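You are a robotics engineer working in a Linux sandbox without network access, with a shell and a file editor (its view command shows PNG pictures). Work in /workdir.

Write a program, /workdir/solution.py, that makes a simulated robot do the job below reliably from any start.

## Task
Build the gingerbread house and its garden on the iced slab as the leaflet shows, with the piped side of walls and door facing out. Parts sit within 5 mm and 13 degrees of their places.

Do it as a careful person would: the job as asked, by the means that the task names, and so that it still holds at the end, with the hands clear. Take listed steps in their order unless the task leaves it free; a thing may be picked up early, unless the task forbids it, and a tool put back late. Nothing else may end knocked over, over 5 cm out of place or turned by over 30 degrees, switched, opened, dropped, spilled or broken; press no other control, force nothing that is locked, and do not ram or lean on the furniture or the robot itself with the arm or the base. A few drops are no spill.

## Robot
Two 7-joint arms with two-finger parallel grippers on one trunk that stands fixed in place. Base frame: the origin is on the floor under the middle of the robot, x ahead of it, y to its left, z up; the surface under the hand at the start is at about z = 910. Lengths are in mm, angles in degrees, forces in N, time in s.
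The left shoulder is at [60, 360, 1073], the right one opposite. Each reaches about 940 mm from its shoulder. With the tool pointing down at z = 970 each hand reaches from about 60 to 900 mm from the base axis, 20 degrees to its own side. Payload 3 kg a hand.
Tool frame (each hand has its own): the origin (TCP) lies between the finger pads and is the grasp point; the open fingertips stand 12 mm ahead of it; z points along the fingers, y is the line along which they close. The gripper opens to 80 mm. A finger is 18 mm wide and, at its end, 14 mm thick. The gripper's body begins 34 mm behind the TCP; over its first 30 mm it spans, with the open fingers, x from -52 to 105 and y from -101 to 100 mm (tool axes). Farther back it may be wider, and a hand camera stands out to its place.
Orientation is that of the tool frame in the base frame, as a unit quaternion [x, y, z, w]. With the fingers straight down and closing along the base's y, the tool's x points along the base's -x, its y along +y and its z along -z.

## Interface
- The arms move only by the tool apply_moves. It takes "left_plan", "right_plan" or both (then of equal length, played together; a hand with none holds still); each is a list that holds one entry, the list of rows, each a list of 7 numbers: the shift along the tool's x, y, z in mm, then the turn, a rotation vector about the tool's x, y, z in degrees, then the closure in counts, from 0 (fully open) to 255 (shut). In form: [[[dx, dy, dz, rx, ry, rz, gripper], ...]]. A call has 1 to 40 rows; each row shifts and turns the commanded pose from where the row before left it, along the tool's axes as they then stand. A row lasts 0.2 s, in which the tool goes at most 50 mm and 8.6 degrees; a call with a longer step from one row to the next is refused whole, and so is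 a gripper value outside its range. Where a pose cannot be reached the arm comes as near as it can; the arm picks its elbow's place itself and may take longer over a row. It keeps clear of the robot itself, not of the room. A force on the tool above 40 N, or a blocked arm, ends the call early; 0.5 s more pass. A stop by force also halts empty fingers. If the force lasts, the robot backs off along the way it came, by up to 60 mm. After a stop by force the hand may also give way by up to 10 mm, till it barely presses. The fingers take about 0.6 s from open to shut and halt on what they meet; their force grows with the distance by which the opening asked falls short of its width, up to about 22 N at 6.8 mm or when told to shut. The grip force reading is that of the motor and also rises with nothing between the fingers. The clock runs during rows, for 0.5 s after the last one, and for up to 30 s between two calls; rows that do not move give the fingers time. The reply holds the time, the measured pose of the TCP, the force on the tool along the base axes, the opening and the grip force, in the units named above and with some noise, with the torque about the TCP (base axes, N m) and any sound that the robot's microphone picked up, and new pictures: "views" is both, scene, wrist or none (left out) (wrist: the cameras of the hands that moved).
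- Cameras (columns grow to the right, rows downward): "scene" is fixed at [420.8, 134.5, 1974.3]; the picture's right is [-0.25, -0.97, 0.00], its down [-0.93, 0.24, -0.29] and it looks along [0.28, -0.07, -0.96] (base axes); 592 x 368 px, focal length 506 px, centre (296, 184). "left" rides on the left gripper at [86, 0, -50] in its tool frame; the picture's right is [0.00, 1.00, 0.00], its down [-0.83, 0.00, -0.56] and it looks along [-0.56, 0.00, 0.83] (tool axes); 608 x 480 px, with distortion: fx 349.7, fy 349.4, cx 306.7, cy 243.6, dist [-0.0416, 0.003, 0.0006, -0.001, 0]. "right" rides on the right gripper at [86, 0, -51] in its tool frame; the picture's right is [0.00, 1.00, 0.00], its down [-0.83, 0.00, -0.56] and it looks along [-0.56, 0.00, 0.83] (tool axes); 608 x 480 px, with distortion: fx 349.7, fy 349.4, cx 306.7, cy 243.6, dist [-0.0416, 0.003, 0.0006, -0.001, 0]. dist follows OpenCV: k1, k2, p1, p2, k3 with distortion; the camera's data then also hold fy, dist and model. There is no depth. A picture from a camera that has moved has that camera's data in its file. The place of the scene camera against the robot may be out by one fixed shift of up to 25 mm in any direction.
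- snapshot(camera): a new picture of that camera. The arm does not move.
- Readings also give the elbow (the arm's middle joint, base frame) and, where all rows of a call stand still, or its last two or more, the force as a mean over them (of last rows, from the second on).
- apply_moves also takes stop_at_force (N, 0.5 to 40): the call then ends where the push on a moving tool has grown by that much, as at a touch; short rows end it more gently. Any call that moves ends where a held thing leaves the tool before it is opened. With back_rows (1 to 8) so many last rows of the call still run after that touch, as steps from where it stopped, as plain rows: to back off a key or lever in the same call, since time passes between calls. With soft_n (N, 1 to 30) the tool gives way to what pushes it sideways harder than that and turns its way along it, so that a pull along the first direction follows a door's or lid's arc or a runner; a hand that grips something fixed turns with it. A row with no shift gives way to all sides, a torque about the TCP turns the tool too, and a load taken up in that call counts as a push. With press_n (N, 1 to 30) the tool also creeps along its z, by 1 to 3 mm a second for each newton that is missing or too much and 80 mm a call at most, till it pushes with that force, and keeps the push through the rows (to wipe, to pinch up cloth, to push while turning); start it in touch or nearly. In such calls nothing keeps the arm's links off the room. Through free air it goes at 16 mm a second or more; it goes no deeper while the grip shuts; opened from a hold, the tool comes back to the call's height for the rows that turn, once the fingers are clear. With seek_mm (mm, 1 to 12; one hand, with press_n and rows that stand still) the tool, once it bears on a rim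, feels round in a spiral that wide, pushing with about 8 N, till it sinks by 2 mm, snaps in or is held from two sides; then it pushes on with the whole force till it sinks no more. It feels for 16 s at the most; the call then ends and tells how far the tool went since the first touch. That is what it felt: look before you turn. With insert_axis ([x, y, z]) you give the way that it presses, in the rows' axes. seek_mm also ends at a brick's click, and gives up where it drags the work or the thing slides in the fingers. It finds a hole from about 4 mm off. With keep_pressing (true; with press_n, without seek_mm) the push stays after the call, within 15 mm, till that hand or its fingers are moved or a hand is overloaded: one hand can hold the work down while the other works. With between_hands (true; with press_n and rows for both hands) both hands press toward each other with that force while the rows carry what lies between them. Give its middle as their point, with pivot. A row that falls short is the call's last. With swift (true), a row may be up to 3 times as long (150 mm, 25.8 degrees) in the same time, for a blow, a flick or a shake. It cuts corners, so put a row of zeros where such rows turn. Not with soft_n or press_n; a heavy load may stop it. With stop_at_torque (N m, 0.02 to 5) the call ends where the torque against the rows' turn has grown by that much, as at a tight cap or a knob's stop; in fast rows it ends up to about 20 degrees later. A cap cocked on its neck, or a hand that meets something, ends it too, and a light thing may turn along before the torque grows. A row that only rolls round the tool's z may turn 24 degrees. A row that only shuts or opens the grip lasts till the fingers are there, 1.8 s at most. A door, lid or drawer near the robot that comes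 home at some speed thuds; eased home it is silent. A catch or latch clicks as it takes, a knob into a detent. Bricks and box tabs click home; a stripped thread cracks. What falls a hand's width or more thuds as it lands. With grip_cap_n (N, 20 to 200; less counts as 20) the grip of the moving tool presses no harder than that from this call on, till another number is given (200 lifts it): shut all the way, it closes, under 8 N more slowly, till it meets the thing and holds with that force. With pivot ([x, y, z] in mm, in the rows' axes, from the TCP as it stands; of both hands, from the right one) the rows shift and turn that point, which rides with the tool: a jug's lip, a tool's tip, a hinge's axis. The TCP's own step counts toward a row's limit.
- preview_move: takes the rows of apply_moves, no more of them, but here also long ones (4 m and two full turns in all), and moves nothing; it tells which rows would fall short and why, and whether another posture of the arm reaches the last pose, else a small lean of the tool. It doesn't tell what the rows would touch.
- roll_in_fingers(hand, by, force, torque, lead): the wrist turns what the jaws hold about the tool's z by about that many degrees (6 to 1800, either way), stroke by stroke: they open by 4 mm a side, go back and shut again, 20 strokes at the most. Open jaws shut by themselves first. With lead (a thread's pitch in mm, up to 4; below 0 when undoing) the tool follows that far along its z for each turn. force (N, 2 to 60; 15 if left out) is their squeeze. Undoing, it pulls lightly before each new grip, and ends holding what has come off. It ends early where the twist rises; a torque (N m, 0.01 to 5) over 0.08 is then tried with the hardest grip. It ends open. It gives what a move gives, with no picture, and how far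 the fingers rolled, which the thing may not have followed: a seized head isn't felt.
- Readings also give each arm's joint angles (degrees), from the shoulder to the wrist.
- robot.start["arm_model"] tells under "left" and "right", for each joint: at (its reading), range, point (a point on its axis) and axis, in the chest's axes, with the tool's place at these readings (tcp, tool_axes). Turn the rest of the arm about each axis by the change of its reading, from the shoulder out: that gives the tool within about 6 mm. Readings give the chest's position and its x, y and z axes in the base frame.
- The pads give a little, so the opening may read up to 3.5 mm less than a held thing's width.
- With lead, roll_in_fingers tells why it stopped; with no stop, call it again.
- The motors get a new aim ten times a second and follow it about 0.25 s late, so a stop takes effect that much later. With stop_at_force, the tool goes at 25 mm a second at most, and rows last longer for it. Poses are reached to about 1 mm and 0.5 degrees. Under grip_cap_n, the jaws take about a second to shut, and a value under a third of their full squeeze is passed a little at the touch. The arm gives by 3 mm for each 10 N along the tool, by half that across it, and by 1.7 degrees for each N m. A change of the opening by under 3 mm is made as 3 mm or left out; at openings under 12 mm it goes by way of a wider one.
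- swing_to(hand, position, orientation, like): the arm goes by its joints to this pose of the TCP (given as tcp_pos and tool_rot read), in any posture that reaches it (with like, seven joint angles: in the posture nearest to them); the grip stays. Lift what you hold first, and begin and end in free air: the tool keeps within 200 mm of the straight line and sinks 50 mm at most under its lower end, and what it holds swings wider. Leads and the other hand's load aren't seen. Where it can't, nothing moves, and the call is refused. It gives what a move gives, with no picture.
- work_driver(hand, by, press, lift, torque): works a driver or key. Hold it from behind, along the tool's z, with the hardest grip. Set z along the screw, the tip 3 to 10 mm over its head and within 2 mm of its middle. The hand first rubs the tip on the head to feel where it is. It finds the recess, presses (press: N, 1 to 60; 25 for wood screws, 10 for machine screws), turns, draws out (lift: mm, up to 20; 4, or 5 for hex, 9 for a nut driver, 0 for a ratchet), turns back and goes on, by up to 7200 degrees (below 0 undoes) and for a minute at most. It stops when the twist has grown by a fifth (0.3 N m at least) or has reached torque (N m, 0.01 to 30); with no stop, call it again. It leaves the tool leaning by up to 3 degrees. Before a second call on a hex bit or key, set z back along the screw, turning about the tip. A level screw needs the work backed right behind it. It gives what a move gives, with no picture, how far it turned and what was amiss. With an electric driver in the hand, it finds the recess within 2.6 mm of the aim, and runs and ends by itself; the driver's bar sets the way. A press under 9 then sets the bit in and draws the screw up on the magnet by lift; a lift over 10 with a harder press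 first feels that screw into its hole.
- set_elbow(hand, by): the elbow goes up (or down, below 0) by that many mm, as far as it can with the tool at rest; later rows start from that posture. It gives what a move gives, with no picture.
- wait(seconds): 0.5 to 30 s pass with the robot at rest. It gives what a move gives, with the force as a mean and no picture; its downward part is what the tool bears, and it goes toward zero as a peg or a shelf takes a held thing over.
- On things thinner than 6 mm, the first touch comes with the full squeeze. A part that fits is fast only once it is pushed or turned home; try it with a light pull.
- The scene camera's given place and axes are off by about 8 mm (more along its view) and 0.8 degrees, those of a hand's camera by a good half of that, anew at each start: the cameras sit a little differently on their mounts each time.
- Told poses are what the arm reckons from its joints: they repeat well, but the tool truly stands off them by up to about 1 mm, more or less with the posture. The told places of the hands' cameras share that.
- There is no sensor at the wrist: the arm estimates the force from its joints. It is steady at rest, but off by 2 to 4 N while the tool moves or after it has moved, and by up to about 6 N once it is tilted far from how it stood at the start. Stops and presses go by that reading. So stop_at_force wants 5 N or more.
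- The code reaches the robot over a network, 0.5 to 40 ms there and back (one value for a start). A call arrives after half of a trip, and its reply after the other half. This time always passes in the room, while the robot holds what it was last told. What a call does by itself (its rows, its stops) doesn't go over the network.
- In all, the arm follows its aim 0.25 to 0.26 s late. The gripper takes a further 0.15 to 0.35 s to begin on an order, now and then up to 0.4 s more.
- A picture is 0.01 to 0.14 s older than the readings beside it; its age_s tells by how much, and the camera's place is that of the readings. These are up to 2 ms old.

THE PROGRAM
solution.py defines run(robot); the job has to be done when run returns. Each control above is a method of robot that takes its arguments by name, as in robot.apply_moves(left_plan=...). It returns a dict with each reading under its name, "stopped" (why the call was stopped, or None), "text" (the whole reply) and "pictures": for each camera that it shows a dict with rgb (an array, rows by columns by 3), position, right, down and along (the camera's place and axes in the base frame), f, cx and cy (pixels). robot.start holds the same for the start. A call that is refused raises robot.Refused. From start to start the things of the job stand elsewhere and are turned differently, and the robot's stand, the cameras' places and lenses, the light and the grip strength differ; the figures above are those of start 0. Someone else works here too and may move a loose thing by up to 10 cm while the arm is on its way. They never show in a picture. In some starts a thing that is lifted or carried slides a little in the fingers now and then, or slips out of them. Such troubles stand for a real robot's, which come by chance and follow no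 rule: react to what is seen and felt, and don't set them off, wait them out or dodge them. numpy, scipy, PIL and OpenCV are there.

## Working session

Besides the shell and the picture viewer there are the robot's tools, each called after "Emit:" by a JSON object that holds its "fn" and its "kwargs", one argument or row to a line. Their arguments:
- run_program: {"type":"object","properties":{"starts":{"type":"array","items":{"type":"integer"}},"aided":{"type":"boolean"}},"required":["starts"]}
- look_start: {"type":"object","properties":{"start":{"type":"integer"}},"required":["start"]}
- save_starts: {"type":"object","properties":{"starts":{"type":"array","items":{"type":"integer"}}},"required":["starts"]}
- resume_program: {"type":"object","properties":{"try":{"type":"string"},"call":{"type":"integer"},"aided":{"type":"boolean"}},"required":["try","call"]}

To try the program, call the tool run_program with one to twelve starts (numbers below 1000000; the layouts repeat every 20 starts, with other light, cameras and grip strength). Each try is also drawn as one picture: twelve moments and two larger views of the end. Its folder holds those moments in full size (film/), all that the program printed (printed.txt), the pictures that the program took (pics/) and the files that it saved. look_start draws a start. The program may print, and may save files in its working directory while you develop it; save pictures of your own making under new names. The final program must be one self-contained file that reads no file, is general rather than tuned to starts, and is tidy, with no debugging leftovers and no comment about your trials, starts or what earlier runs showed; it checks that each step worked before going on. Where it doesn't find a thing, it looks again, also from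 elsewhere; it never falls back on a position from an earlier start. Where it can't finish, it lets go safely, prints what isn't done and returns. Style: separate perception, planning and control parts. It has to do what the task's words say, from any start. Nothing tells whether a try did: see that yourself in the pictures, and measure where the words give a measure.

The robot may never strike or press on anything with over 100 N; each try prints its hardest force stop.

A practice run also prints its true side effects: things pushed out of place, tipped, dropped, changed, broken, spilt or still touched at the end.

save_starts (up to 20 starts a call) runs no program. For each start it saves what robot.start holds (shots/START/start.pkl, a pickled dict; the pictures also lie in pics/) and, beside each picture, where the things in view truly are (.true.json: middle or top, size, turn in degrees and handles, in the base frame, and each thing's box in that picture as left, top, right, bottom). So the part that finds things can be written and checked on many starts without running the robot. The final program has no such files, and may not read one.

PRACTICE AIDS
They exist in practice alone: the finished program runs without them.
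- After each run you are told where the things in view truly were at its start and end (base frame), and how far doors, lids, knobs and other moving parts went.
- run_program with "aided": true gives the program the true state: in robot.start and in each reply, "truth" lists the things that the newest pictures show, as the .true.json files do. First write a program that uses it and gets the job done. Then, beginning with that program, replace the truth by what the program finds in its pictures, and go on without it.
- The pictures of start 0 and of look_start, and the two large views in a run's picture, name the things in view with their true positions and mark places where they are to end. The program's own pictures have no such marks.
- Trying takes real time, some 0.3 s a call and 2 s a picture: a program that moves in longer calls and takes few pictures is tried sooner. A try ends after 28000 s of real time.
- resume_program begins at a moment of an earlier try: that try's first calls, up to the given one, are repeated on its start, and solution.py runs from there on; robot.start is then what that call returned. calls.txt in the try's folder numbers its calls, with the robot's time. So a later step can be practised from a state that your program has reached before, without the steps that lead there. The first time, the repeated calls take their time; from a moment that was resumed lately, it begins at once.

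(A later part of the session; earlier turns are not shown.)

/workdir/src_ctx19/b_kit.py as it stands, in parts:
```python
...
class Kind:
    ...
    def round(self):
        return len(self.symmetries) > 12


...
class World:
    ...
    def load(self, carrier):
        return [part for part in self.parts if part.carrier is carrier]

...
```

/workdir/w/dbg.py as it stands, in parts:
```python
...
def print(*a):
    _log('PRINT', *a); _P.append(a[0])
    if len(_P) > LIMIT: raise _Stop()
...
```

```bash
cd /workdir && cat > w/r057.txt <<'EOF'
216 iced cake slab middle [768.0, 84.0, 919.0], turned -91.0 degrees; plain gable wall middle [854.0, 83.0, 966.0], turned 89.0 degrees; star gable wall middle [770.0, 84.0, 966.0], turned -91.0 degrees; gingerbread side wall middle [813.0, 129.0, 948.0], turned 179.0 degrees; gingerbread roof panel middle [812.0, 123.0, 1003.0], turned -91.0 degrees; gingerbread fence middle [665.0, 159.0, 939.0], turned 89.0 degrees; peppermint stick middle [664.0, 112.0, 951.0], turned 41.0 degrees; gingerbread side wall middle [812.0, 37.0, 948.0], turned -1.0 degrees; gingerbread roof panel middle [812.0, 44.0, 1003.0], turned -91.0 degrees; gingerbread fence middle [663.0, 11.0, 939.0], turned -91.0 degrees; peppermint stick middle [663.0, 59.0, 951.0], turned 3.0 degrees; wafer roll middle [812.0, 83.0, 1014.0], turned 89.0 degrees; chocolate door middle [759.0, 85.0, 945.0], turned -91.0 degrees; gingerbread chimney middle [821.0, -4.0, 975.0], turned -1.0 degrees; green tree biscuit middle [733.0, 178.0, 954.0], turned -91.0 degrees; white tree biscuit middle [734.0, 178.0, 959.0], turned -1.0 degrees
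220 iced cake slab middle [675.0, 40.0, 919.0], turned -88.0 degrees; plain gable wall middle [762.0, 43.0, 966.0], turned 92.0 degrees; star gable wall middle [678.0, 40.0, 966.0], turned -88.0 degrees; gingerbread side wall middle [717.0, 88.0, 948.0], turned -178.0 degrees; gingerbread roof panel middle [717.0, 81.0, 1003.0], turned -88.0 degrees; gingerbread fence middle [568.0, 109.0, 939.0], turned -88.0 degrees; peppermint stick middle [570.0, 62.0, 951.0], turned 60.0 degrees; gingerbread side wall middle [721.0, -4.0, 948.0], turned 2.0 degrees; gingerbread roof panel middle [722.0, 2.0, 1003.0], turned -88.0 degrees; gingerbread fence middle [574.0, -38.0, 939.0], turned -88.0 degrees; peppermint stick middle [572.0, 10.0, 951.0], turned -96.0 degrees; wafer roll middle [720.0, 42.0, 1014.0], turned 92.0 degrees; chocolate door middle [666.0, 39.0, 945.0], turned -87.0 degrees; gingerbread chimney middle [733.0, -44.0, 975.0], turned -88.0 degrees; green tree biscuit middle [636.0, 132.0, 954.0], turned -88.0 degrees; white tree biscuit middle [636.0, 133.0, 959.0], turned 2.0 degrees
221 iced cake slab middle [686.0, -45.0, 919.0], turned -90.0 degrees; plain gable wall middle [772.0, -45.0, 966.0], turned 90.0 degrees; star gable wall middle [688.0, -45.0, 966.0], turned -90.0 degrees; gingerbread side wall middle [729.0, 1.0, 948.0], turned 180.0 degrees; gingerbread roof panel middle [730.0, -5.0, 1003.0], turned 90.0 degrees; gingerbread fence middle [582.0, 29.0, 939.0], turned 90.0 degrees; peppermint stick middle [581.0, -19.0, 951.0], turned 86.0 degrees; gingerbread side wall middle [730.0, -91.0, 948.0], turned 0.0 degrees; gingerbread roof panel middle [730.0, -85.0, 1003.0], turned -90.0 degrees; gingerbread fence middle [582.0, -119.0, 939.0], turned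 90.0 degrees; peppermint stick middle [582.0, -71.0, 951.0], turned 26.0 degrees; wafer roll middle [730.0, -45.0, 1014.0], turned 90.0 degrees; chocolate door middle [677.0, -45.0, 945.0], turned -91.0 degrees; gingerbread chimney middle [741.0, -130.0, 975.0], turned -90.0 degrees; green tree biscuit middle [650.0, 49.0, 954.0], turned -90.0 degrees; white tree biscuit middle [650.0, 48.0, 959.0], turned 0.0 degrees
222 iced cake slab middle [706.0, -47.0, 919.0], turned -85.0 degrees; plain gable wall middle [792.0, -39.0, 966.0], turned 95.0 degrees; star gable wall middle [708.0, -47.0, 966.0], turned -85.0 degrees; gingerbread roof panel middle [746.0, -3.0, 1003.0], turned -85.0 degrees; gingerbread fence middle [595.0, 17.0, 939.0], turned 95.0 degrees; peppermint stick middle [600.0, -31.0, 951.0], turned 102.0 degrees; gingerbread side wall middle [754.0, -89.0, 948.0], turned 5.0 degrees; gingerbread roof panel middle [753.0, -82.0, 1003.0], turned -85.0 degrees; gingerbread fence middle [609.0, -130.0, 939.0], turned 95.0 degrees; peppermint stick middle [605.0, -82.0, 951.0], turned -171.0 degrees; wafer roll middle [750.0, -43.0, 1014.0], turned -85.0 degrees; chocolate door middle [697.0, -48.0, 945.0], turned -85.0 degrees; gingerbread chimney middle [768.0, -128.0, 975.0], turned -85.0 degrees; green tree biscuit middle [662.0, 43.0, 954.0], turned -85.0 degrees; white tree biscuit middle [662.0, 44.0, 959.0], turned 5.0 degrees; red gumdrop middle [658.0, -92.0, 932.0], turned 156.0 degrees
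223 iced cake slab middle [687.0, -8.0, 919.0], turned -94.0 degrees; plain gable wall middle [774.0, -14.0, 966.0], turned 86.0 degrees; star gable wall middle [690.0, -8.0, 966.0], turned -94.0 degrees; gingerbread roof panel middle [734.0, 28.0, 1003.0], turned -94.0 degrees; gingerbread fence middle [588.0, 73.0, 939.0], turned 86.0 degrees; peppermint stick middle [585.0, 25.0, 951.0], turned -31.0 degrees; gingerbread side wall middle [729.0, -57.0, 948.0], turned -4.0 degrees; gingerbread roof panel middle [730.0, -51.0, 1003.0], turned -94.0 degrees; gingerbread fence middle [579.0, -75.0, 939.0], turned -94.0 degrees; peppermint stick middle [583.0, -26.0, 951.0], turned 9.0 degrees; wafer roll middle [733.0, -11.0, 1014.0], turned -94.0 degrees; chocolate door middle [679.0, -8.0, 945.0], turned -94.0 degrees; gingerbread chimney middle [736.0, -97.0, 975.0], turned -94.0 degrees; green tree biscuit middle [659.0, 88.0, 954.0], turned -94.0 degrees; white tree biscuit middle [658.0, 87.0, 959.0], turned -4.0 degrees; red gumdrop middle [633.0, -45.0, 932.0], turned 136.0 degrees
224 iced cake slab middle [719.0, 26.0, 919.0], turned -90.0 degrees; plain gable wall middle [806.0, 26.0, 966.0], turned 90.0 degrees; star gable wall middle [722.0, 26.0, 966.0], turned -90.0 degrees; gingerbread side wall middle [762.0, 72.0, 948.0], turned -180.0 degrees; gingerbread roof panel middle [763.0, 66.0, 1003.0], turned -90.0 degrees; gingerbread fence middle [615.0, 99.0, 939.0], turned 90.0 degrees; peppermint stick middle [615.0, 51.0, 951.0], turned 64.0 degrees; gingerbread side wall middle [764.0, -19.0, 948.0], turned 0.0 degrees; gingerbread roof panel middle [764.0, -14.0, 1003.0], turned -90.0 degrees; gingerbread fence middle [616.0, -48.0, 939.0], turned -90.0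 degrees; peppermint stick middle [616.0, 0.0, 951.0], turned 15.0 degrees; wafer roll middle [764.0, 26.0, 1014.0], turned -90.0 degrees; chocolate door middle [710.0, 25.0, 945.0], turned -89.0 degrees; gingerbread chimney middle [775.0, -59.0, 975.0], turned -90.0 degrees; green tree biscuit middle [683.0, 120.0, 954.0], turned -90.0 degrees; white tree biscuit middle [683.0, 119.0, 959.0], turned 0.0 degrees
225 iced cake slab middle [681.0, 50.0, 919.0], turned -90.0 degrees; plain gable wall middle [768.0, 49.0, 966.0], turned 90.0 degrees; star gable wall middle [683.0, 49.0, 966.0], turned -90.0 degrees; gingerbread side wall middle [726.0, 96.0, 948.0], turned 179.0 degrees; gingerbread roof panel middle [726.0, 89.0, 1003.0], turned -90.0 degrees; gingerbread fence middle [577.0, 124.0, 939.0], turned -90.0 degrees; peppermint stick middle [577.0, 76.0, 951.0], turned 41.0 degrees; gingerbread side wall middle [726.0, 4.0, 948.0], turned 0.0 degrees; gingerbread roof panel middle [725.0, 10.0, 1003.0], turned -90.0 degrees; gingerbread fence middle [576.0, -24.0, 939.0], turned 90.0 degrees; peppermint stick middle [576.0, 23.0, 951.0], turned 27.0 degrees; wafer roll middle [725.0, 49.0, 1014.0], turned -90.0 degrees; chocolate door middle [672.0, 50.0, 945.0], turned -90.0 degrees; gingerbread chimney middle [735.0, -36.0, 975.0], turned -90.0 degrees; green tree biscuit middle [646.0, 143.0, 954.0], turned -90.0 degrees; white tree biscuit middle [646.0, 144.0, 959.0], turned 0.0 degrees
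226 iced cake slab middle [737.0, 45.0, 919.0], turned -92.0 degrees; plain gable wall middle [824.0, 41.0, 966.0], turned 88.0 degrees; star gable wall middle [739.0, 45.0, 966.0], turned -92.0 degrees; gingerbread side wall middle [783.0, 90.0, 948.0], turned 178.0 degrees; gingerbread roof panel middle [781.0, 83.0, 1003.0], turned -92.0 degrees; gingerbread fence middle [636.0, 123.0, 939.0], turned 88.0 degrees; peppermint stick middle [634.0, 75.0, 951.0], turned 84.0 degrees; gingerbread side wall middle [779.0, -2.0, 948.0], turned -2.0 degrees; gingerbread roof panel middle [780.0, 3.0, 1003.0], turned -92.0 degrees; gingerbread fence middle [630.0, -25.0, 939.0], turned -92.0 degrees; peppermint stick middle [632.0, 24.0, 951.0], turned -32.0 degrees; wafer roll middle [781.0, 43.0, 1014.0], turned 88.0 degrees; chocolate door middle [728.0, 46.0, 945.0], turned -92.0 degrees; gingerbread chimney middle [788.0, -42.0, 975.0], turned 178.0 degrees; green tree biscuit middle [705.0, 140.0, 954.0], turned -92.0 degrees; white tree biscuit middle [705.0, 140.0, 959.0], turned -2.0 degrees
227 iced cake slab middle [680.0, 41.0, 919.0], turned -91.0 degrees; plain gable wall middle [767.0, 40.0, 966.0], turned 89.0 degrees; star gable wall middle [683.0, 41.0, 966.0], turned -91.0 degrees; gingerbread side wall middle [726.0, 86.0, 948.0], turned 179.0 degrees; gingerbread roof panel middle [726.0, 80.0, 1003.0], turned -91.0 degrees; gingerbread fence middle [577.0, 117.0, 939.0], turned 89.0 degrees; peppermint stick middle [577.0, 70.0, 951.0], turned 85.0 degrees; gingerbread side wall middle [724.0, -6.0, 948.0], turned -1.0 degrees; gingerbread roof panel middle [724.0, 1.0, 1003.0], turned -91.0 degrees; gingerbread fence middle [575.0, -31.0, 939.0], turned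 -91.0 degrees; peppermint stick middle [576.0, 18.0, 951.0], turned 25.0 degrees; wafer roll middle [725.0, 41.0, 1014.0], turned 89.0 degrees; chocolate door middle [672.0, 42.0, 945.0], turned -91.0 degrees; gingerbread chimney middle [733.0, -46.0, 975.0], turned -91.0 degrees; green tree biscuit middle [646.0, 136.0, 954.0], turned -91.0 degrees; white tree biscuit middle [646.0, 135.0, 959.0], turned -1.0 degrees
228 iced cake slab middle [680.0, 59.0, 919.0], turned -90.0 degrees; plain gable wall middle [767.0, 60.0, 966.0], turned 91.0 degrees; star gable wall middle [683.0, 59.0, 966.0], turned -89.0 degrees; gingerbread side wall middle [724.0, 105.0, 948.0], turned -180.0 degrees; gingerbread roof panel middle [725.0, 99.0, 1003.0], turned -90.0 degrees; gingerbread fence middle [576.0, 132.0, 939.0], turned 90.0 degrees; peppermint stick middle [576.0, 84.0, 951.0], turned -93.0 degrees; gingerbread side wall middle [725.0, 13.0, 948.0], turned 0.0 degrees; gingerbread roof panel middle [726.0, 20.0, 1003.0], turned -90.0 degrees; gingerbread fence middle [577.0, -16.0, 939.0], turned 91.0 degrees; peppermint stick middle [576.0, 32.0, 951.0], turned -86.0 degrees; wafer roll middle [726.0, 59.0, 1014.0], turned -90.0 degrees; chocolate door middle [672.0, 59.0, 945.0], turned -89.0 degrees; gingerbread chimney middle [735.0, -27.0, 975.0], turned -89.0 degrees; green tree biscuit middle [644.0, 152.0, 954.0], turned -90.0 degrees; white tree biscuit middle [644.0, 152.0, 959.0], turned 0.0 degrees
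229 iced cake slab middle [674.0, 36.0, 919.0], turned -94.0 degrees; plain gable wall middle [762.0, 31.0, 966.0], turned 87.0 degrees; star gable wall middle [677.0, 36.0, 966.0], turned -94.0 degrees; gingerbread side wall middle [722.0, 79.0, 948.0], turned 176.0 degrees; gingerbread roof panel middle [721.0, 73.0, 1003.0], turned -93.0 degrees; gingerbread fence middle [575.0, 116.0, 939.0], turned 87.0 degrees; peppermint stick middle [572.0, 68.0, 951.0], turned 83.0 degrees; gingerbread side wall middle [716.0, -12.0, 948.0], turned -3.0 degrees; gingerbread roof panel middle [717.0, -6.0, 1003.0], turned -93.0 degrees; gingerbread fence middle [566.0, -31.0, 939.0], turned -93.0 degrees; peppermint stick middle [569.0, 17.0, 951.0], turned 20.0 degrees; wafer roll middle [720.0, 33.0, 1014.0], turned 87.0 degrees; chocolate door middle [666.0, 36.0, 945.0], turned -94.0 degrees; gingerbread chimney middle [724.0, -53.0, 975.0], turned -93.0 degrees; green tree biscuit middle [645.0, 132.0, 954.0], turned -94.0 degrees; white tree biscuit middle [645.0, 131.0, 959.0], turned -4.0 degrees
EOF
cd w && python3 chk.py -f r057.txt
```

```text
216 OK  worst 1.4 mm (green tree), 0 deg (left stick); not listed: ['red gumdrop', 'green gumdrop', 'yellow gumdrop']
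220 OK  worst 1.3 mm (left fence), 1 deg (door); not listed: ['red gumdrop', 'green gumdrop', 'yellow gumdrop']
221 OK  worst 1.5 mm (left side wall), 1 deg (door); not listed: ['red gumdrop', 'green gumdrop', 'yellow gumdrop']
222 OK  worst 1.4 mm (red gumdrop), 0 deg (red gumdrop); not listed: ['left side wall', 'green gumdrop', 'yellow gumdrop']
223 OK  worst 2.2 mm (right stick), 0 deg (red gumdrop); not listed: ['left side wall', 'green gumdrop', 'yellow gumdrop']
224 OK  worst 1.9 mm (chimney), 1 deg (door); not listed: ['red gumdrop', 'green gumdrop', 'yellow gumdrop']
225 OK  worst 1.4 mm (wafer roll), 1 deg (left side wall); not listed: ['red gumdrop', 'green gumdrop', 'yellow gumdrop']
226 OK  worst 1.9 mm (left roof panel), 0 deg (left stick); not listed: ['red gumdrop', 'green gumdrop', 'yellow gumdrop']
227 OK  worst 1.6 mm (left stick), 0 deg (left stick); not listed: ['red gumdrop', 'green gumdrop', 'yellow gumdrop']
228 OK  worst 1.8 mm (right fence), 1 deg (plain gable); not listed: ['red gumdrop', 'green gumdrop', 'yellow gumdrop']
229 OK  worst 2.1 mm (plain gable), 1 deg (plain gable); not listed: ['red gumdrop', 'green gumdrop', 'yellow gumdrop']
```

```bash
cd /workdir && cat w/sheetp.py; ls runs/057_start222/pics | tail -30; ls runs/057_start222/film; sed -n '900,1020p' runs/057_start222/calls.txt | awk '{printf "%s:%s:%s  ", $1,$2,substr($4,1,4)} END{print ""}'
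```

```text
"sheetp.py RUN call call ... : contact sheet of a run's own pictures (by snapshot call; turned upright) -> pics/v.png"
import sys,glob,cv2,numpy as np
a=sys.argv[1:];cols=3;w=500
if '-c' in a: i=a.index('-c');cols=int(a[i+1]);del a[i:i+2]
if '-w' in a: i=a.index('-w');w=int(a[i+1]);del a[i:i+2]
ims=[]
calls=[int(l.split()[0]) for l in open(f'/workdir/runs/{a[0]}/calls.txt') if 'snapshot' in l]
files=sorted(f for f in glob.glob(f'/workdir/runs/{a[0]}/pics/*.png') if '/000_' not in f)
files.sort(key=lambda f:int(f.split('/')[-1].split('_')[0]))
assert len(calls)==len(files),(len(calls),len(files))
for n in a[1:]:
        f=files[calls.index(int(n))]
        im=cv2.imread(f)
        if 'scene' not in f: im=cv2.rotate(im,cv2.ROTATE_180)
        im=cv2.resize(im,(w,w*480//608),interpolation=cv2.INTER_AREA);cv2.putText(im,n+' '+f.split('/')[-1],(5,18),0,.6,(0,0,255),2);ims.append(im)
while len(ims)%cols: ims.append(ims[0]*0)
cv2.imwrite('/workdir/pics/v.png',np.vstack([np.hstack(ims[i:i+cols]) for i in range(0,len(ims),cols)]))
955_left.json
955_left.png
957_left.json
957_left.png
959_left.json
959_left.png
961_left.json
961_left.png
964_right.json
964_right.png
966_right.json
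966_right.png
970_right.json
970_right.png
972_left.json
972_left.png
974_left.json
974_left.png
977_left.json
977_left.png
989_right.json
989_right.png
992_right.json
992_right.png
993_left.json
993_left.png
997_right.json
997_right.png
998_left.json
998_left.png
00_0s.png
01_41s.png
02_130s.png
03_189s.png
04_307s.png
05_436s.png
06_669s.png
07_923s.png
08_1138s.png
09_1331s.png
10_1640s.png
11_1835s.png
900:1333.9:snap  901:1337.1:appl  902:1337.1:snap  903:1340.2:appl  904:1340.2:snap  905:1343.3:appl  906:1343.3:snap  907:1348.4:appl  908:1353.0:appl  909:1353.0:snap  910:1356.6:appl  911:1356.6:snap  912:1359.0:appl  913:1361.1:swin  914:1364.8:appl  915:1364.8:snap  916:1391.1:appl  917:1391.1:snap  918:1394.8:appl  919:1394.8:snap  920:1401.7:appl  921:1401.7:snap  922:1403.5:appl  923:1404.2:appl  924:1405.7:appl  925:1408.0:appl  926:1409.7:appl  927:1410.4:appl  928:1411.2:appl  929:1412.7:appl  930:1413.4:appl  931:1414.1:appl  932:1417.7:appl  933:1417.7:snap  934:1424.5:appl  935:1425.5:appl  936:1425.5:snap  937:1425.5:snap  938:1427.7:appl  939:1428.6:appl  940:1429.5:appl  941:1429.5:snap  942:1429.5:snap  943:1431.0:appl  944:1431.9:appl  945:1432.8:appl  946:1433.7:appl  947:1434.6:appl  948:1436.1:appl  949:1436.1:snap  950:1436.1:snap  951:1437.4:appl  952:1438.5:appl  953:1439.2:appl  954:1440.7:appl  955:1446.6:appl  956:1450.0:appl  957:1450.0:snap  958:1453.7:appl  959:1453.7:snap  960:1456.6:appl  961:1456.6:snap  962:1466.3:appl  963:1470.9:appl  964:1472.7:appl  965:1472.7:snap  966:1475.8:appl  967:1475.8:snap  968:1478.8:appl  969:1478.8:snap  970:1483.9:appl  971:1488.5:appl  972:1488.5:snap  973:1492.0:appl  974:1492.0:snap  975:1495.1:appl  976:1495.1:snap  977:1522.9:appl  978:1522.9:snap  979:1526.6:appl  980:1526.6:snap  981:1529.5:appl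  982:1529.5:snap  983:1539.9:appl  984:1539.9:snap  985:1541.6:appl  986:1542.3:appl  987:1543.8:appl  988:1546.1:appl  989:1547.8:appl  990:1548.5:appl  991:1549.2:appl  992:1550.8:appl  993:1551.5:appl  994:1552.2:appl  995:1557.2:appl  996:1557.2:snap  997:1566.1:appl  998:1567.6:appl  999:1568.6:appl  1000:1568.6:snap  1001:1568.7:snap  1002:1570.8:appl  1003:1571.7:appl  1004:1571.7:snap  1005:1571.7:snap  1006:1573.2:appl  1007:1574.1:appl  1008:1575.0:appl  1009:1575.9:appl  1010:1577.5:appl  1011:1577.5:snap  1012:1577.5:snap  1013:1578.8:appl  1014:1579.9:appl  1015:1580.6:appl  1016:1582.7:appl  1017:1582.7:snap  1018:1584.2:appl  1019:1584.2:snap  1020:1588.5:appl  
```

```bash
cd /workdir && cat src/e_control.py
```

```text
# --------------------------------------------------------------------------------------------
# Control: the arms
# --------------------------------------------------------------------------------------------

HOVER, SAG = 20.0, 22.0
GRIP_FORCE, NO_CAP, FIRM = 20.0, 200.0, 0.55
EASY_JOINTS = [0, -35, 0, 140, 0, 75, 0]


class Setback(Exception):
    """A step did not work; the message says what was seen or felt."""


class Slip(Setback):
    """The robot has felt a held thing leave the fingers."""


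class Tangle(Setback):
    """A joint has come to its end."""


def paced(path, speed):
    """The poses, one for each row, that follow a path at up to speed mm a row, gently at both ends."""
    marks = np.r_[0, np.cumsum([stride(a, b) for a, b in itertools.pairwise(path)])]
    poses, done = [], 0.0
    while done < marks[-1] - 0.01:
        done = min(done + min(speed, 7 + 0.7 * done, 4 + 0.4 * (marks[-1] - done)), marks[-1])
        k = np.searchsorted(marks, done)
        poses.append(blend(path[k - 1], path[k], (done - marks[k - 1]) / (marks[k] - marks[k - 1])))
    return poses


class Arm:
    """One arm with its hand and camera."""

    def __init__(self, rig, side):
        self.rig, self.side, self.camera, self.closure = rig, side, Camera(), 0
        start = rig.robot.start
        self.shoulder = np.add(start["chest position"], start["arm_model"][side]["point"][0])
        self.rest = shift(390, np.sign(self.shoulder[1]) * 500, TABLE + 260) @ DOWN
        self.hand = Thing("hand", hand_shape(80))
        self.read(start)

    @property
    def pose(self):
        return self.hand.pose

    @property
    def posture(self):
        return Posture(self.shoulder, self.pose)

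    @property
    def contorted(self):
        """Whether the elbow has wandered to the side or the wrist has flipped over."""
        return abs(self.joints[2]) > 45 or abs(self.joints[4]) > 125 or self.joints[5] < 0

    def read(self, reply):
        self.gap, self.force = reply[f"{self.side}_finger_gap"], np.array(reply[f"{self.side}_wrist_force"])
        self.grip_force, self.joints = reply[f"{self.side}_finger_force"], np.array(reply[f"{self.side}_joint angles"])
        pose = shift(*reply[f"{self.side}_tcp_pos"])
        pose[:3, :3] = Rotation.from_quat(reply[f"{self.side}_tool_rot"]).as_matrix()
        self.hand.pose, self.hand.shape = pose, hand_shape(round(self.gap))

    def play(self, poses, **options):
        """Plays one row for each pose, counted from where the tool is. Returns why it stopped early, or None."""
        stopped, last = None, self.pose
        while poses and not stopped:
            chunk, poses = poses[:40], poses[40:]
            rows = [[*map(float, untwist(inverse(a) @ b)), self.closure] for a, b in itertools.pairwise([last, *chunk])]
            reply, last = self.rig.call("apply_moves", **{f"{self.side}_plan": [rows]}, **options), chunk[-1]
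            shortfalls = (line for line in reply["text"].splitlines() if "out of reach" in line)
            stopped = reply["stopped"] or next(shortfalls, None)
        return stopped

    def follow(self, path, speed):
        """Follows a path through free air to its end. If it cannot, it goes back a little along the way it came."""
        poses = paced([self.pose, *path], speed) + [path[-1]]
        stopped = self.play(poses)
        if not stopped and stride(self.pose, path[-1]) > 5:
            stopped = self.play(paced([self.pose, path[-1]], speed) + [path[-1]])
        if stopped and "left the tool" in stopped:
            raise Slip(f"the {self.side} hand has lost its hold")
        if stopped or stride(self.pose, path[-1]) > 8:
            passed = poses[:np.argmin([stride(self.pose, pose) for pose in poses])]
            self.play(paced([self.pose, *passed[:-5:-1]], speed / 2))
            trouble = Tangle if stopped and "at its end" in stopped else Setback
            raise trouble(f"the {self.side} arm did not arrive ({stopped or 'it fell short'})")

    def feel_way(self, pose, speed=3.0, force=8.0):
        """Goes slowly straight to a pose, unless it meets something. Returns how far it stays short."""
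        self.play(paced([self.pose, pose], speed) + [pose], stop_at_force=force)
        return np.linalg.norm((pose - self.pose)[:3, 3])

    def settle(self, pose, point, tolerance=0.25):
        """Takes a pose so exactly that a point in the tool frame is within tolerance, sideways."""
        self.follow([pose], 6)
        for _ in range(4):
            error = apply(pose, point) - apply(self.pose, point)
            if np.linalg.norm(error[:2]) < tolerance:
                break
            self.follow([shift(*0.8 * error[:2]) @ self.pose], 6)

    def back_off(self):
        """Draws the fingers straight back from what lies between them."""
        self.follow([self.pose @ shift(z=-STANDOFF)], 10)

    def rise(self, height):
        """Goes straight up by a height, or as much of it as the arm reaches."""
        self.play(paced([self.pose, shift(z=height) @ self.pose], 10))

    def press(self, pose, force=17.0):
        """Goes down towards a pose till the fingertips touch, and then bears on what they touch."""
        self.feel_way(pose, 1.2, 6)
        for _ in range(8):
            if self.force[2] > force:
                return
            self.play([shift(z=-np.clip((force - self.force[2]) / 3, 1, 3)) @ self.pose] * 3)
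        raise Setback("the fingertips find nothing to bear on")

    def set_opening(self, gap):
        """Takes the fingers to a width, or as far as what lies between them allows, and waits till they rest."""
        self.closure, cap = round(255 * (1 - gap / 80)), NO_CAP if gap else GRIP_FORCE
        for _ in range(5):
            before = self.gap
            if not self.play([self.pose], grip_cap_n=cap) and (abs(self.gap - before) < 0.4 or self.gap > 79):
                return

    def holds(self, width, least=0.18):
        """Whether the fingers bear on something of about this width. A small force is averaged for longer."""
        forces = []
        while len(forces) < 12 and sum(forces) < 6:
            self.play([self.pose])
            forces.append(self.grip_force)
        return np.mean(forces) > least and abs(self.gap + 1 - width) < 3.5 + width / 30

    def grasp(self, width, squeeze):
        """Shuts the fingers on a part. Returns whether they hold it.

        On a soft part they first only close in, which lines it up, and then squeeze it a little tighter each time.
        """
        self.set_opening(width + 0.6 if squeeze else 0)
        for extra in (-0.3, 0, 0.3, 0.6) if squeeze else ():
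            self.set_opening(width + 4.5)
            self.set_opening(width - squeeze - extra)
            if self.holds(width, FIRM):
                return True
        return not squeeze and self.holds(width, FIRM)


class Rig:
    """Both arms, kept out of each other's way."""

    def __init__(self, robot, world):
        self.robot, self.world = robot, world
        self.arms = self.left, self.right = Arm(self, "left"), Arm(self, "right")
        self.lowest = TABLE + 150

    def call(self, control, **arguments):
        """Uses one of the robot's controls and takes in the readings."""
        try:
            reply = getattr(self.robot, control)(**arguments)
        except self.robot.Refused as refusal:
            raise Setback(f"the robot refused: {refusal}") from refusal
        for arm in self.arms:
            arm.read(reply)
        return reply

    def other(self, arm):
        return self.right if arm is self.left else self.left

    def idle_arms(self):
        return [arm for arm in self.arms if not self.world.load(arm.hand)]

    def nearer_arm(self, point):
        return min(self.idle_arms(), key=lambda arm: np.linalg.norm(point - arm.shoulder))

    def heights(self, margin):
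        world = self.world
        things = [thing for thing in [*world.scene(), world.backdrop]
                  if thing.known and thing.carrier not in (self.left.hand, self.right.hand)]
        return HeightMap(things, margin, self.lowest)

    def bulk(self, arm):
        """Points in the tool frame that cover the hand and what it holds, even if that slides down in the fingers."""
        load = [apply(slide @ part.local, part.shape.cloud) for part in self.world.load(arm.hand)
                for slide in (shift(), shift(z=SAG), shift(*-SAG * arm.pose[2, :3]))]
        return np.vstack([hand_points(min(arm.gap, 80)), *load])

    def path_to(self, arm, target):
        margin = 22 if arm in self.idle_arms() else 14
        return route(arm.shoulder, arm.pose, target, self.bulk(arm), self.heights(margin))

    def room_on_way(self, arm, poses):
        """How near an arm comes to the other one, as that stands, at some poses."""
        return Posture(arm.shoulder, poses).room_from(self.other(arm).posture).min()

    def go(self, arm, target):
        """Takes the hand, and what it holds, over everything on the table to a pose."""
        speed = 40 if arm in self.idle_arms() else 24
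        try:
            arm.follow(self.path_to(arm, target), speed)
        except Tangle:
            self.unwind(arm)
            arm.follow(self.path_to(arm, target), speed)

    def travel(self, arm, target):
        """Goes to a pose; an idle arm in the way gives way."""
        if stride(arm.pose, target) < 1:
            return
        other = self.other(arm)
        if arm in self.idle_arms() and arm.contorted:
            self.unwind(arm)
        self.make_way(arm, self.path_to(arm, target))
        try:
            self.go(arm, target)
        except Slip:
            raise
        except Setback:
            if other not in self.idle_arms() or stride(other.pose, other.rest) < 10:
                raise
            self.withdraw(other)
            self.go(arm, target)

    def retreat(self, arm):
        """Where a hand is out of the other's way: at rest, or with a load on its own side near the table's front."""
        if arm in self.idle_arms():
            return arm.rest
        pose = placed_at((450, np.sign(arm.shoulder[1]) * 200, TABLE + 100), DOWN)
        return shift(z=self.heights(14).lift(Posture(arm.shoulder, pose), self.bulk(arm))[0]) @ pose

    def withdraw(self, arm):
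        """Takes a hand out of the other's way. If the other arm bars the way back, that one goes first."""
        other = self.other(arm)
        mine, theirs = (self.room_on_way(each, self.path_to(each, self.retreat(each))) for each in (arm, other))
        if mine < min(25, theirs - 15):
            self.go(other, self.retreat(other))
        try:
            self.go(arm, self.retreat(arm))
        except Slip:
            raise
        except Setback:
            self.go(other, self.retreat(other))
            self.go(arm, self.retreat(arm))

    def make_way(self, arm, poses):
        if self.other(arm) in self.idle_arms() and self.room_on_way(arm, poses) < 25:
            self.withdraw(self.other(arm))

    def unwind(self, arm):
        """Swings an arm back to its usual posture, high over its own side of the table."""
        pose = shift(430, np.sign(arm.shoulder[1]) * 330, TABLE + 300) @ DOWN
        raised = placed_at((*arm.pose[:2, 3], pose[2, 3]), righted(arm.pose, 0.5))
        with contextlib.suppress(Setback):
            arm.follow(self.path_to(arm, raised), 24)
        self.call("swing_to", hand=arm.side, position=pose[:3, 3].tolist(), like=EASY_JOINTS,
                  orientation=Rotation.from_matrix(pose[:3, :3]).as_quat().tolist())

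    def shot(self, arm, picture=None):
        """A new picture of an arm's camera, or a given one, with the hands as they stand."""
        picture = picture or self.robot.snapshot(camera=arm.side)["pictures"][arm.side]
        return Shot(picture, arm.camera, [Thing("hand", each.hand.shape, pose=each.pose) for each in self.arms])

    def viewpoints(self, arm, point, distances, avoided=None):
        """Where an arm can look at a point from, clear of the given poses of the other arm."""
        other = self.other(arm)
        if avoided is None:
            avoided = other.rest if other in self.idle_arms() else other.pose
        views = Viewpoints(arm.shoulder, point, distances, self.heights(22), Posture(other.shoulder, avoided))
        if not len(views.poses):
            raise Setback(f"the {arm.side} camera cannot get a view")
        return views

    def look_from(self, arm, pose):
        self.travel(arm, pose)
        if arm.closure:
            arm.set_opening(80)
        return self.shot(arm)

    def look_at(self, arm, point, distance, azimuth, depression):
        """A picture of a point from about the given side, counted from the way that the arm points."""
        views = self.viewpoints(arm, point, (distance, 1.25 * distance))
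        return self.look_from(arm, views.nearest(heading(point - arm.shoulder) + azimuth, depression))
```

```bash
cd /workdir && python3 - <<'EOF'
import glob,json,numpy as np
run='runs/057_start222'
calls=[(int(l.split()[0]),l.split()[1]) for l in open(run+'/calls.txt') if 'snapshot' in l]
files=sorted((f for f in glob.glob(run+'/pics/*.json') if '/000_' not in f),key=lambda f:int(f.split('/')[-1].split('_')[0]))
print(len(calls),len(files))
for (c,t),f in zip(calls,files):
    if 925<c<1062:
        d=json.load(open(f));print(c,t,f.split('/')[-1],np.round(d['position']),np.round(d['along'],2))
EOF
```

```text
316 316
933 1417.7 989_right.json [ 413. -328. 1145.] [ 0.58  0.58 -0.57]
936 1425.5 992_right.json [ 413. -327. 1146.] [ 0.58  0.58 -0.57]
937 1425.5 993_left.json [ 604.  -60. 1051.] [ 0.03 -0.33 -0.94]
941 1429.5 997_right.json [ 413. -327. 1146.] [ 0.58  0.58 -0.57]
942 1429.5 998_left.json [ 603.  -60. 1030.] [ 0.04 -0.33 -0.94]
949 1436.1 1005_right.json [ 413. -327. 1146.] [ 0.58  0.58 -0.57]
950 1436.1 1006_left.json [ 603.  -61. 1020.] [ 0.03 -0.32 -0.95]
957 1450.0 1013_right.json [ 505. -103. 1094.] [ 0.56 -0.15 -0.82]
959 1453.7 1015_right.json [ 554. -224. 1094.] [ 0.29  0.5  -0.82]
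961 1456.6 1017_right.json [ 595. -140. 1128.] [ 0.08  0.05 -1.  ]
965 1472.7 1021_left.json [ 668.  109. 1169.] [ 0.15 -0.56 -0.82]
967 1475.8 1024_left.json [ 538.   53. 1137.] [ 0.61 -0.36 -0.7 ]
969 1478.8 1026_left.json [ 553.  -88. 1168.] [ 0.56  0.15 -0.81]
972 1488.5 1029_right.json [ 536.   53. 1228.] [ 0.5  -0.29 -0.82]
974 1492.0 1031_right.json [ 538. -145. 1137.] [ 0.61  0.35 -0.71]
976 1495.1 1033_right.json [ 667. -202. 1168.] [ 0.16  0.56 -0.82]
978 1522.9 1035_right.json [ 500. -103. 1096.] [ 0.56 -0.15 -0.82]
980 1526.6 1037_right.json [ 550. -225. 1096.] [ 0.29  0.49 -0.82]
982 1529.5 1039_right.json [ 591. -140. 1129.] [ 0.08  0.05 -1.  ]
984 1539.9 1041_right.json [ 584. -187. 1075.] [ 0.16  0.34 -0.93]
996 1557.2 1054_left.json [ 390.   88. 1093.] [ 0.55 -0.55 -0.63]
1000 1568.6 1058_left.json [ 392.   88. 1094.] [ 0.55 -0.55 -0.63]
1001 1568.7 1059_right.json [ 602.  -60. 1049.] [ 0.03 -0.33 -0.94]
1004 1571.7 1062_left.json [ 392.   87. 1094.] [ 0.55 -0.55 -0.63]
1005 1571.7 1063_right.json [ 602.  -60. 1031.] [ 0.03 -0.33 -0.94]
1011 1577.5 1069_left.json [ 392.   87. 1094.] [ 0.55 -0.55 -0.63]
1012 1577.5 1070_right.json [ 603.  -59. 1020.] [ 0.03 -0.34 -0.94]
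1017 1582.7 1075_left.json [ 392.   87. 1094.] [ 0.55 -0.55 -0.63]
1019 1584.2 1077_right.json [ 604.  -74. 1077.] [ 0.03 -0.34 -0.94]
1021 1588.5 1079_left.json [ 561.  415. 1135.] [ 0.4  -0.42 -0.81]
1023 1592.2 1081_left.json [ 562.  264. 1096.] [ 0.5   0.29 -0.82]
1025 1597.1 1083_left.json [ 571.  310. 1058.] [ 0.56  0.06 -0.83]
1036 1616.1 1094_right.json [ 749. -249. 1094.] [-0.45  0.79 -0.42]
1042 1636.8 1100_right.json [ 749. -250. 1092.] [-0.45  0.79 -0.42]
1043 1636.8 1101_left.json [ 679.   26. 1027.] [-0.56 -0.05 -0.83]
1045 1638.8 1103_right.json [ 749. -250. 1092.] [-0.45  0.79 -0.42]
1046 1638.9 1104_left.json [ 684.   25. 1004.] [-0.59 -0.05 -0.81]
1049 1641.9 1108_right.json [ 749. -250. 1092.] [-0.45  0.79 -0.42]
1050 1641.9 1109_left.json [684.  26. 993.] [-0.59 -0.06 -0.81]
1057 1649.2 1116_right.json [ 749. -250. 1092.] [-0.45  0.79 -0.42]
1059 1649.9 1118_left.json [ 686.   26. 1052.] [-0.59 -0.06 -0.81]
1061 1656.2 1120_right.json [ 599. -206. 1148.] [ 0.5  -0.29 -0.82]
```

```bash
cd /workdir && python3 w/sheetp.py 057_start222 936 941 949 950 957 959 961 984 1012 -c 3 -w 560 && sed -n 1,400p src/g_job.py | grep -n "class Insertion" ; grep -n "class \|def " src/f_finding.py src/g_job.py | head -90
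```

```text
126:class Insertion(Carry):
src/f_finding.py:8:def yaws(limit, step, around=0.0):
src/f_finding.py:12:def different_looking(turns, kind, tolerance):
src/f_finding.py:22:def lying_turns(kind):
src/f_finding.py:28:def confusions(kind):
src/f_finding.py:37:def pinched(kind, grip):
src/f_finding.py:44:def distinct(candidates):
src/f_finding.py:53:def misfit(part, pose):
src/f_finding.py:62:def seated(part, slab):
src/f_finding.py:67:def leans_in(world, part, tray):
src/f_finding.py:74:def sunk(world, part, pose):
src/f_finding.py:87:class Finder:
src/f_finding.py:92:    def __init__(self, rig):
src/f_finding.py:95:    def survey(self):
src/f_finding.py:112:    def find_slab(self, shots):
src/f_finding.py:127:    def follow(self, tray, shots):
src/f_finding.py:138:    def calibrate(self, arm, first):
src/f_finding.py:158:    def find_tray(self, tray, arm, guess):
src/f_finding.py:183:    def refind(self, tray, arm):
src/f_finding.py:190:    def tell_gables_apart(self, shots):
src/f_finding.py:199:    def candidates(self, part, shots, centres, radius):
src/f_finding.py:207:    def tumbled(self, part, shots, centre):
src/f_finding.py:218:    def tried(self, part, shots, guess):
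src/f_finding.py:226:    def recognise(self, part, shots, guesses):
src/f_finding.py:238:    def close_ups(self, part, sides):
src/f_finding.py:242:    def glance(self, part):
src/f_finding.py:252:    def inspect(self, part):
src/f_finding.py:268:    def locate(self, part):
src/f_finding.py:275:    def search(self, part):
src/f_finding.py:292:    def confirm(self, part, shots, shot):
src/f_finding.py:305:    def measure(self, part, grip, holder, watcher, doubt, in_the_open):
src/f_finding.py:337:    def in_place(self, part, shots):
src/g_job.py:6:def persist(what, attempts, step, *arguments):
src/g_job.py:17:class Carry:
src/g_job.py:20:    def __init__(self, finder, part, plan):
src/g_job.py:26:    def in_hand(self):
src/g_job.py:32:    def measure(self, doubt=0.4, in_the_open=True):
src/g_job.py:35:    def find_in_hand(self):
src/g_job.py:39:    def still_held(self):
src/g_job.py:47:    def close_on(self, hold):
src/g_job.py:63:    def pick(self, shots):
src/g_job.py:79:    def pass_on(self, give, take):
src/g_job.py:96:    def let_go(self, hold):
src/g_job.py:110:    def set_down(self, hold):
src/g_job.py:117:    def put_back(self):
src/g_job.py:126:class Insertion(Carry):
src/g_job.py:129:    def __init__(self, finder, part, plan):
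src/g_job.py:134:    def tool_for(self, offset):
src/g_job.py:138:    def watching_pose(self, hover, distances):
src/g_job.py:149:    def approach(self):
src/g_job.py:164:    def line_up(self, offset, in_the_open):
src/g_job.py:178:    def lower(self):
src/g_job.py:195:    def set_in(self):
src/g_job.py:208:class Slider:
src/g_job.py:214:    def __init__(self, finder, tray, handle, reach):
src/g_job.py:220:    def at_home(self):
src/g_job.py:223:    def relocate(self, move):
src/g_job.py:230:    def drag(self, move):
src/g_job.py:246:    def draw_near(self, pose):
src/g_job.py:255:    def drag_back(self):
src/g_job.py:263:    def push_back(self):
src/g_job.py:284:class Builder:
src/g_job.py:287:    def __init__(self, robot):
src/g_job.py:295:    def steps(self):
src/g_job.py:308:    def build(self):
src/g_job.py:319:    def holding(self, carry, shots):
src/g_job.py:327:    def plan(self, part, target):
src/g_job.py:336:    def rearrange(self, part, shots, beside_slab=False):
src/g_job.py:348:    def shove(self, part, shots):
src/g_job.py:368:    def nudge(self, part):
src/g_job.py:383:    def ready(self, part):
src/g_job.py:393:    def add(self, part):
src/g_job.py:403:    def install(self, part):
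src/g_job.py:424:    def make_takeable(self, part, shots):
src/g_job.py:434:    def review(self, parts):
src/g_job.py:445:    def check(self, parts):
src/g_job.py:454:def run(robot):
```

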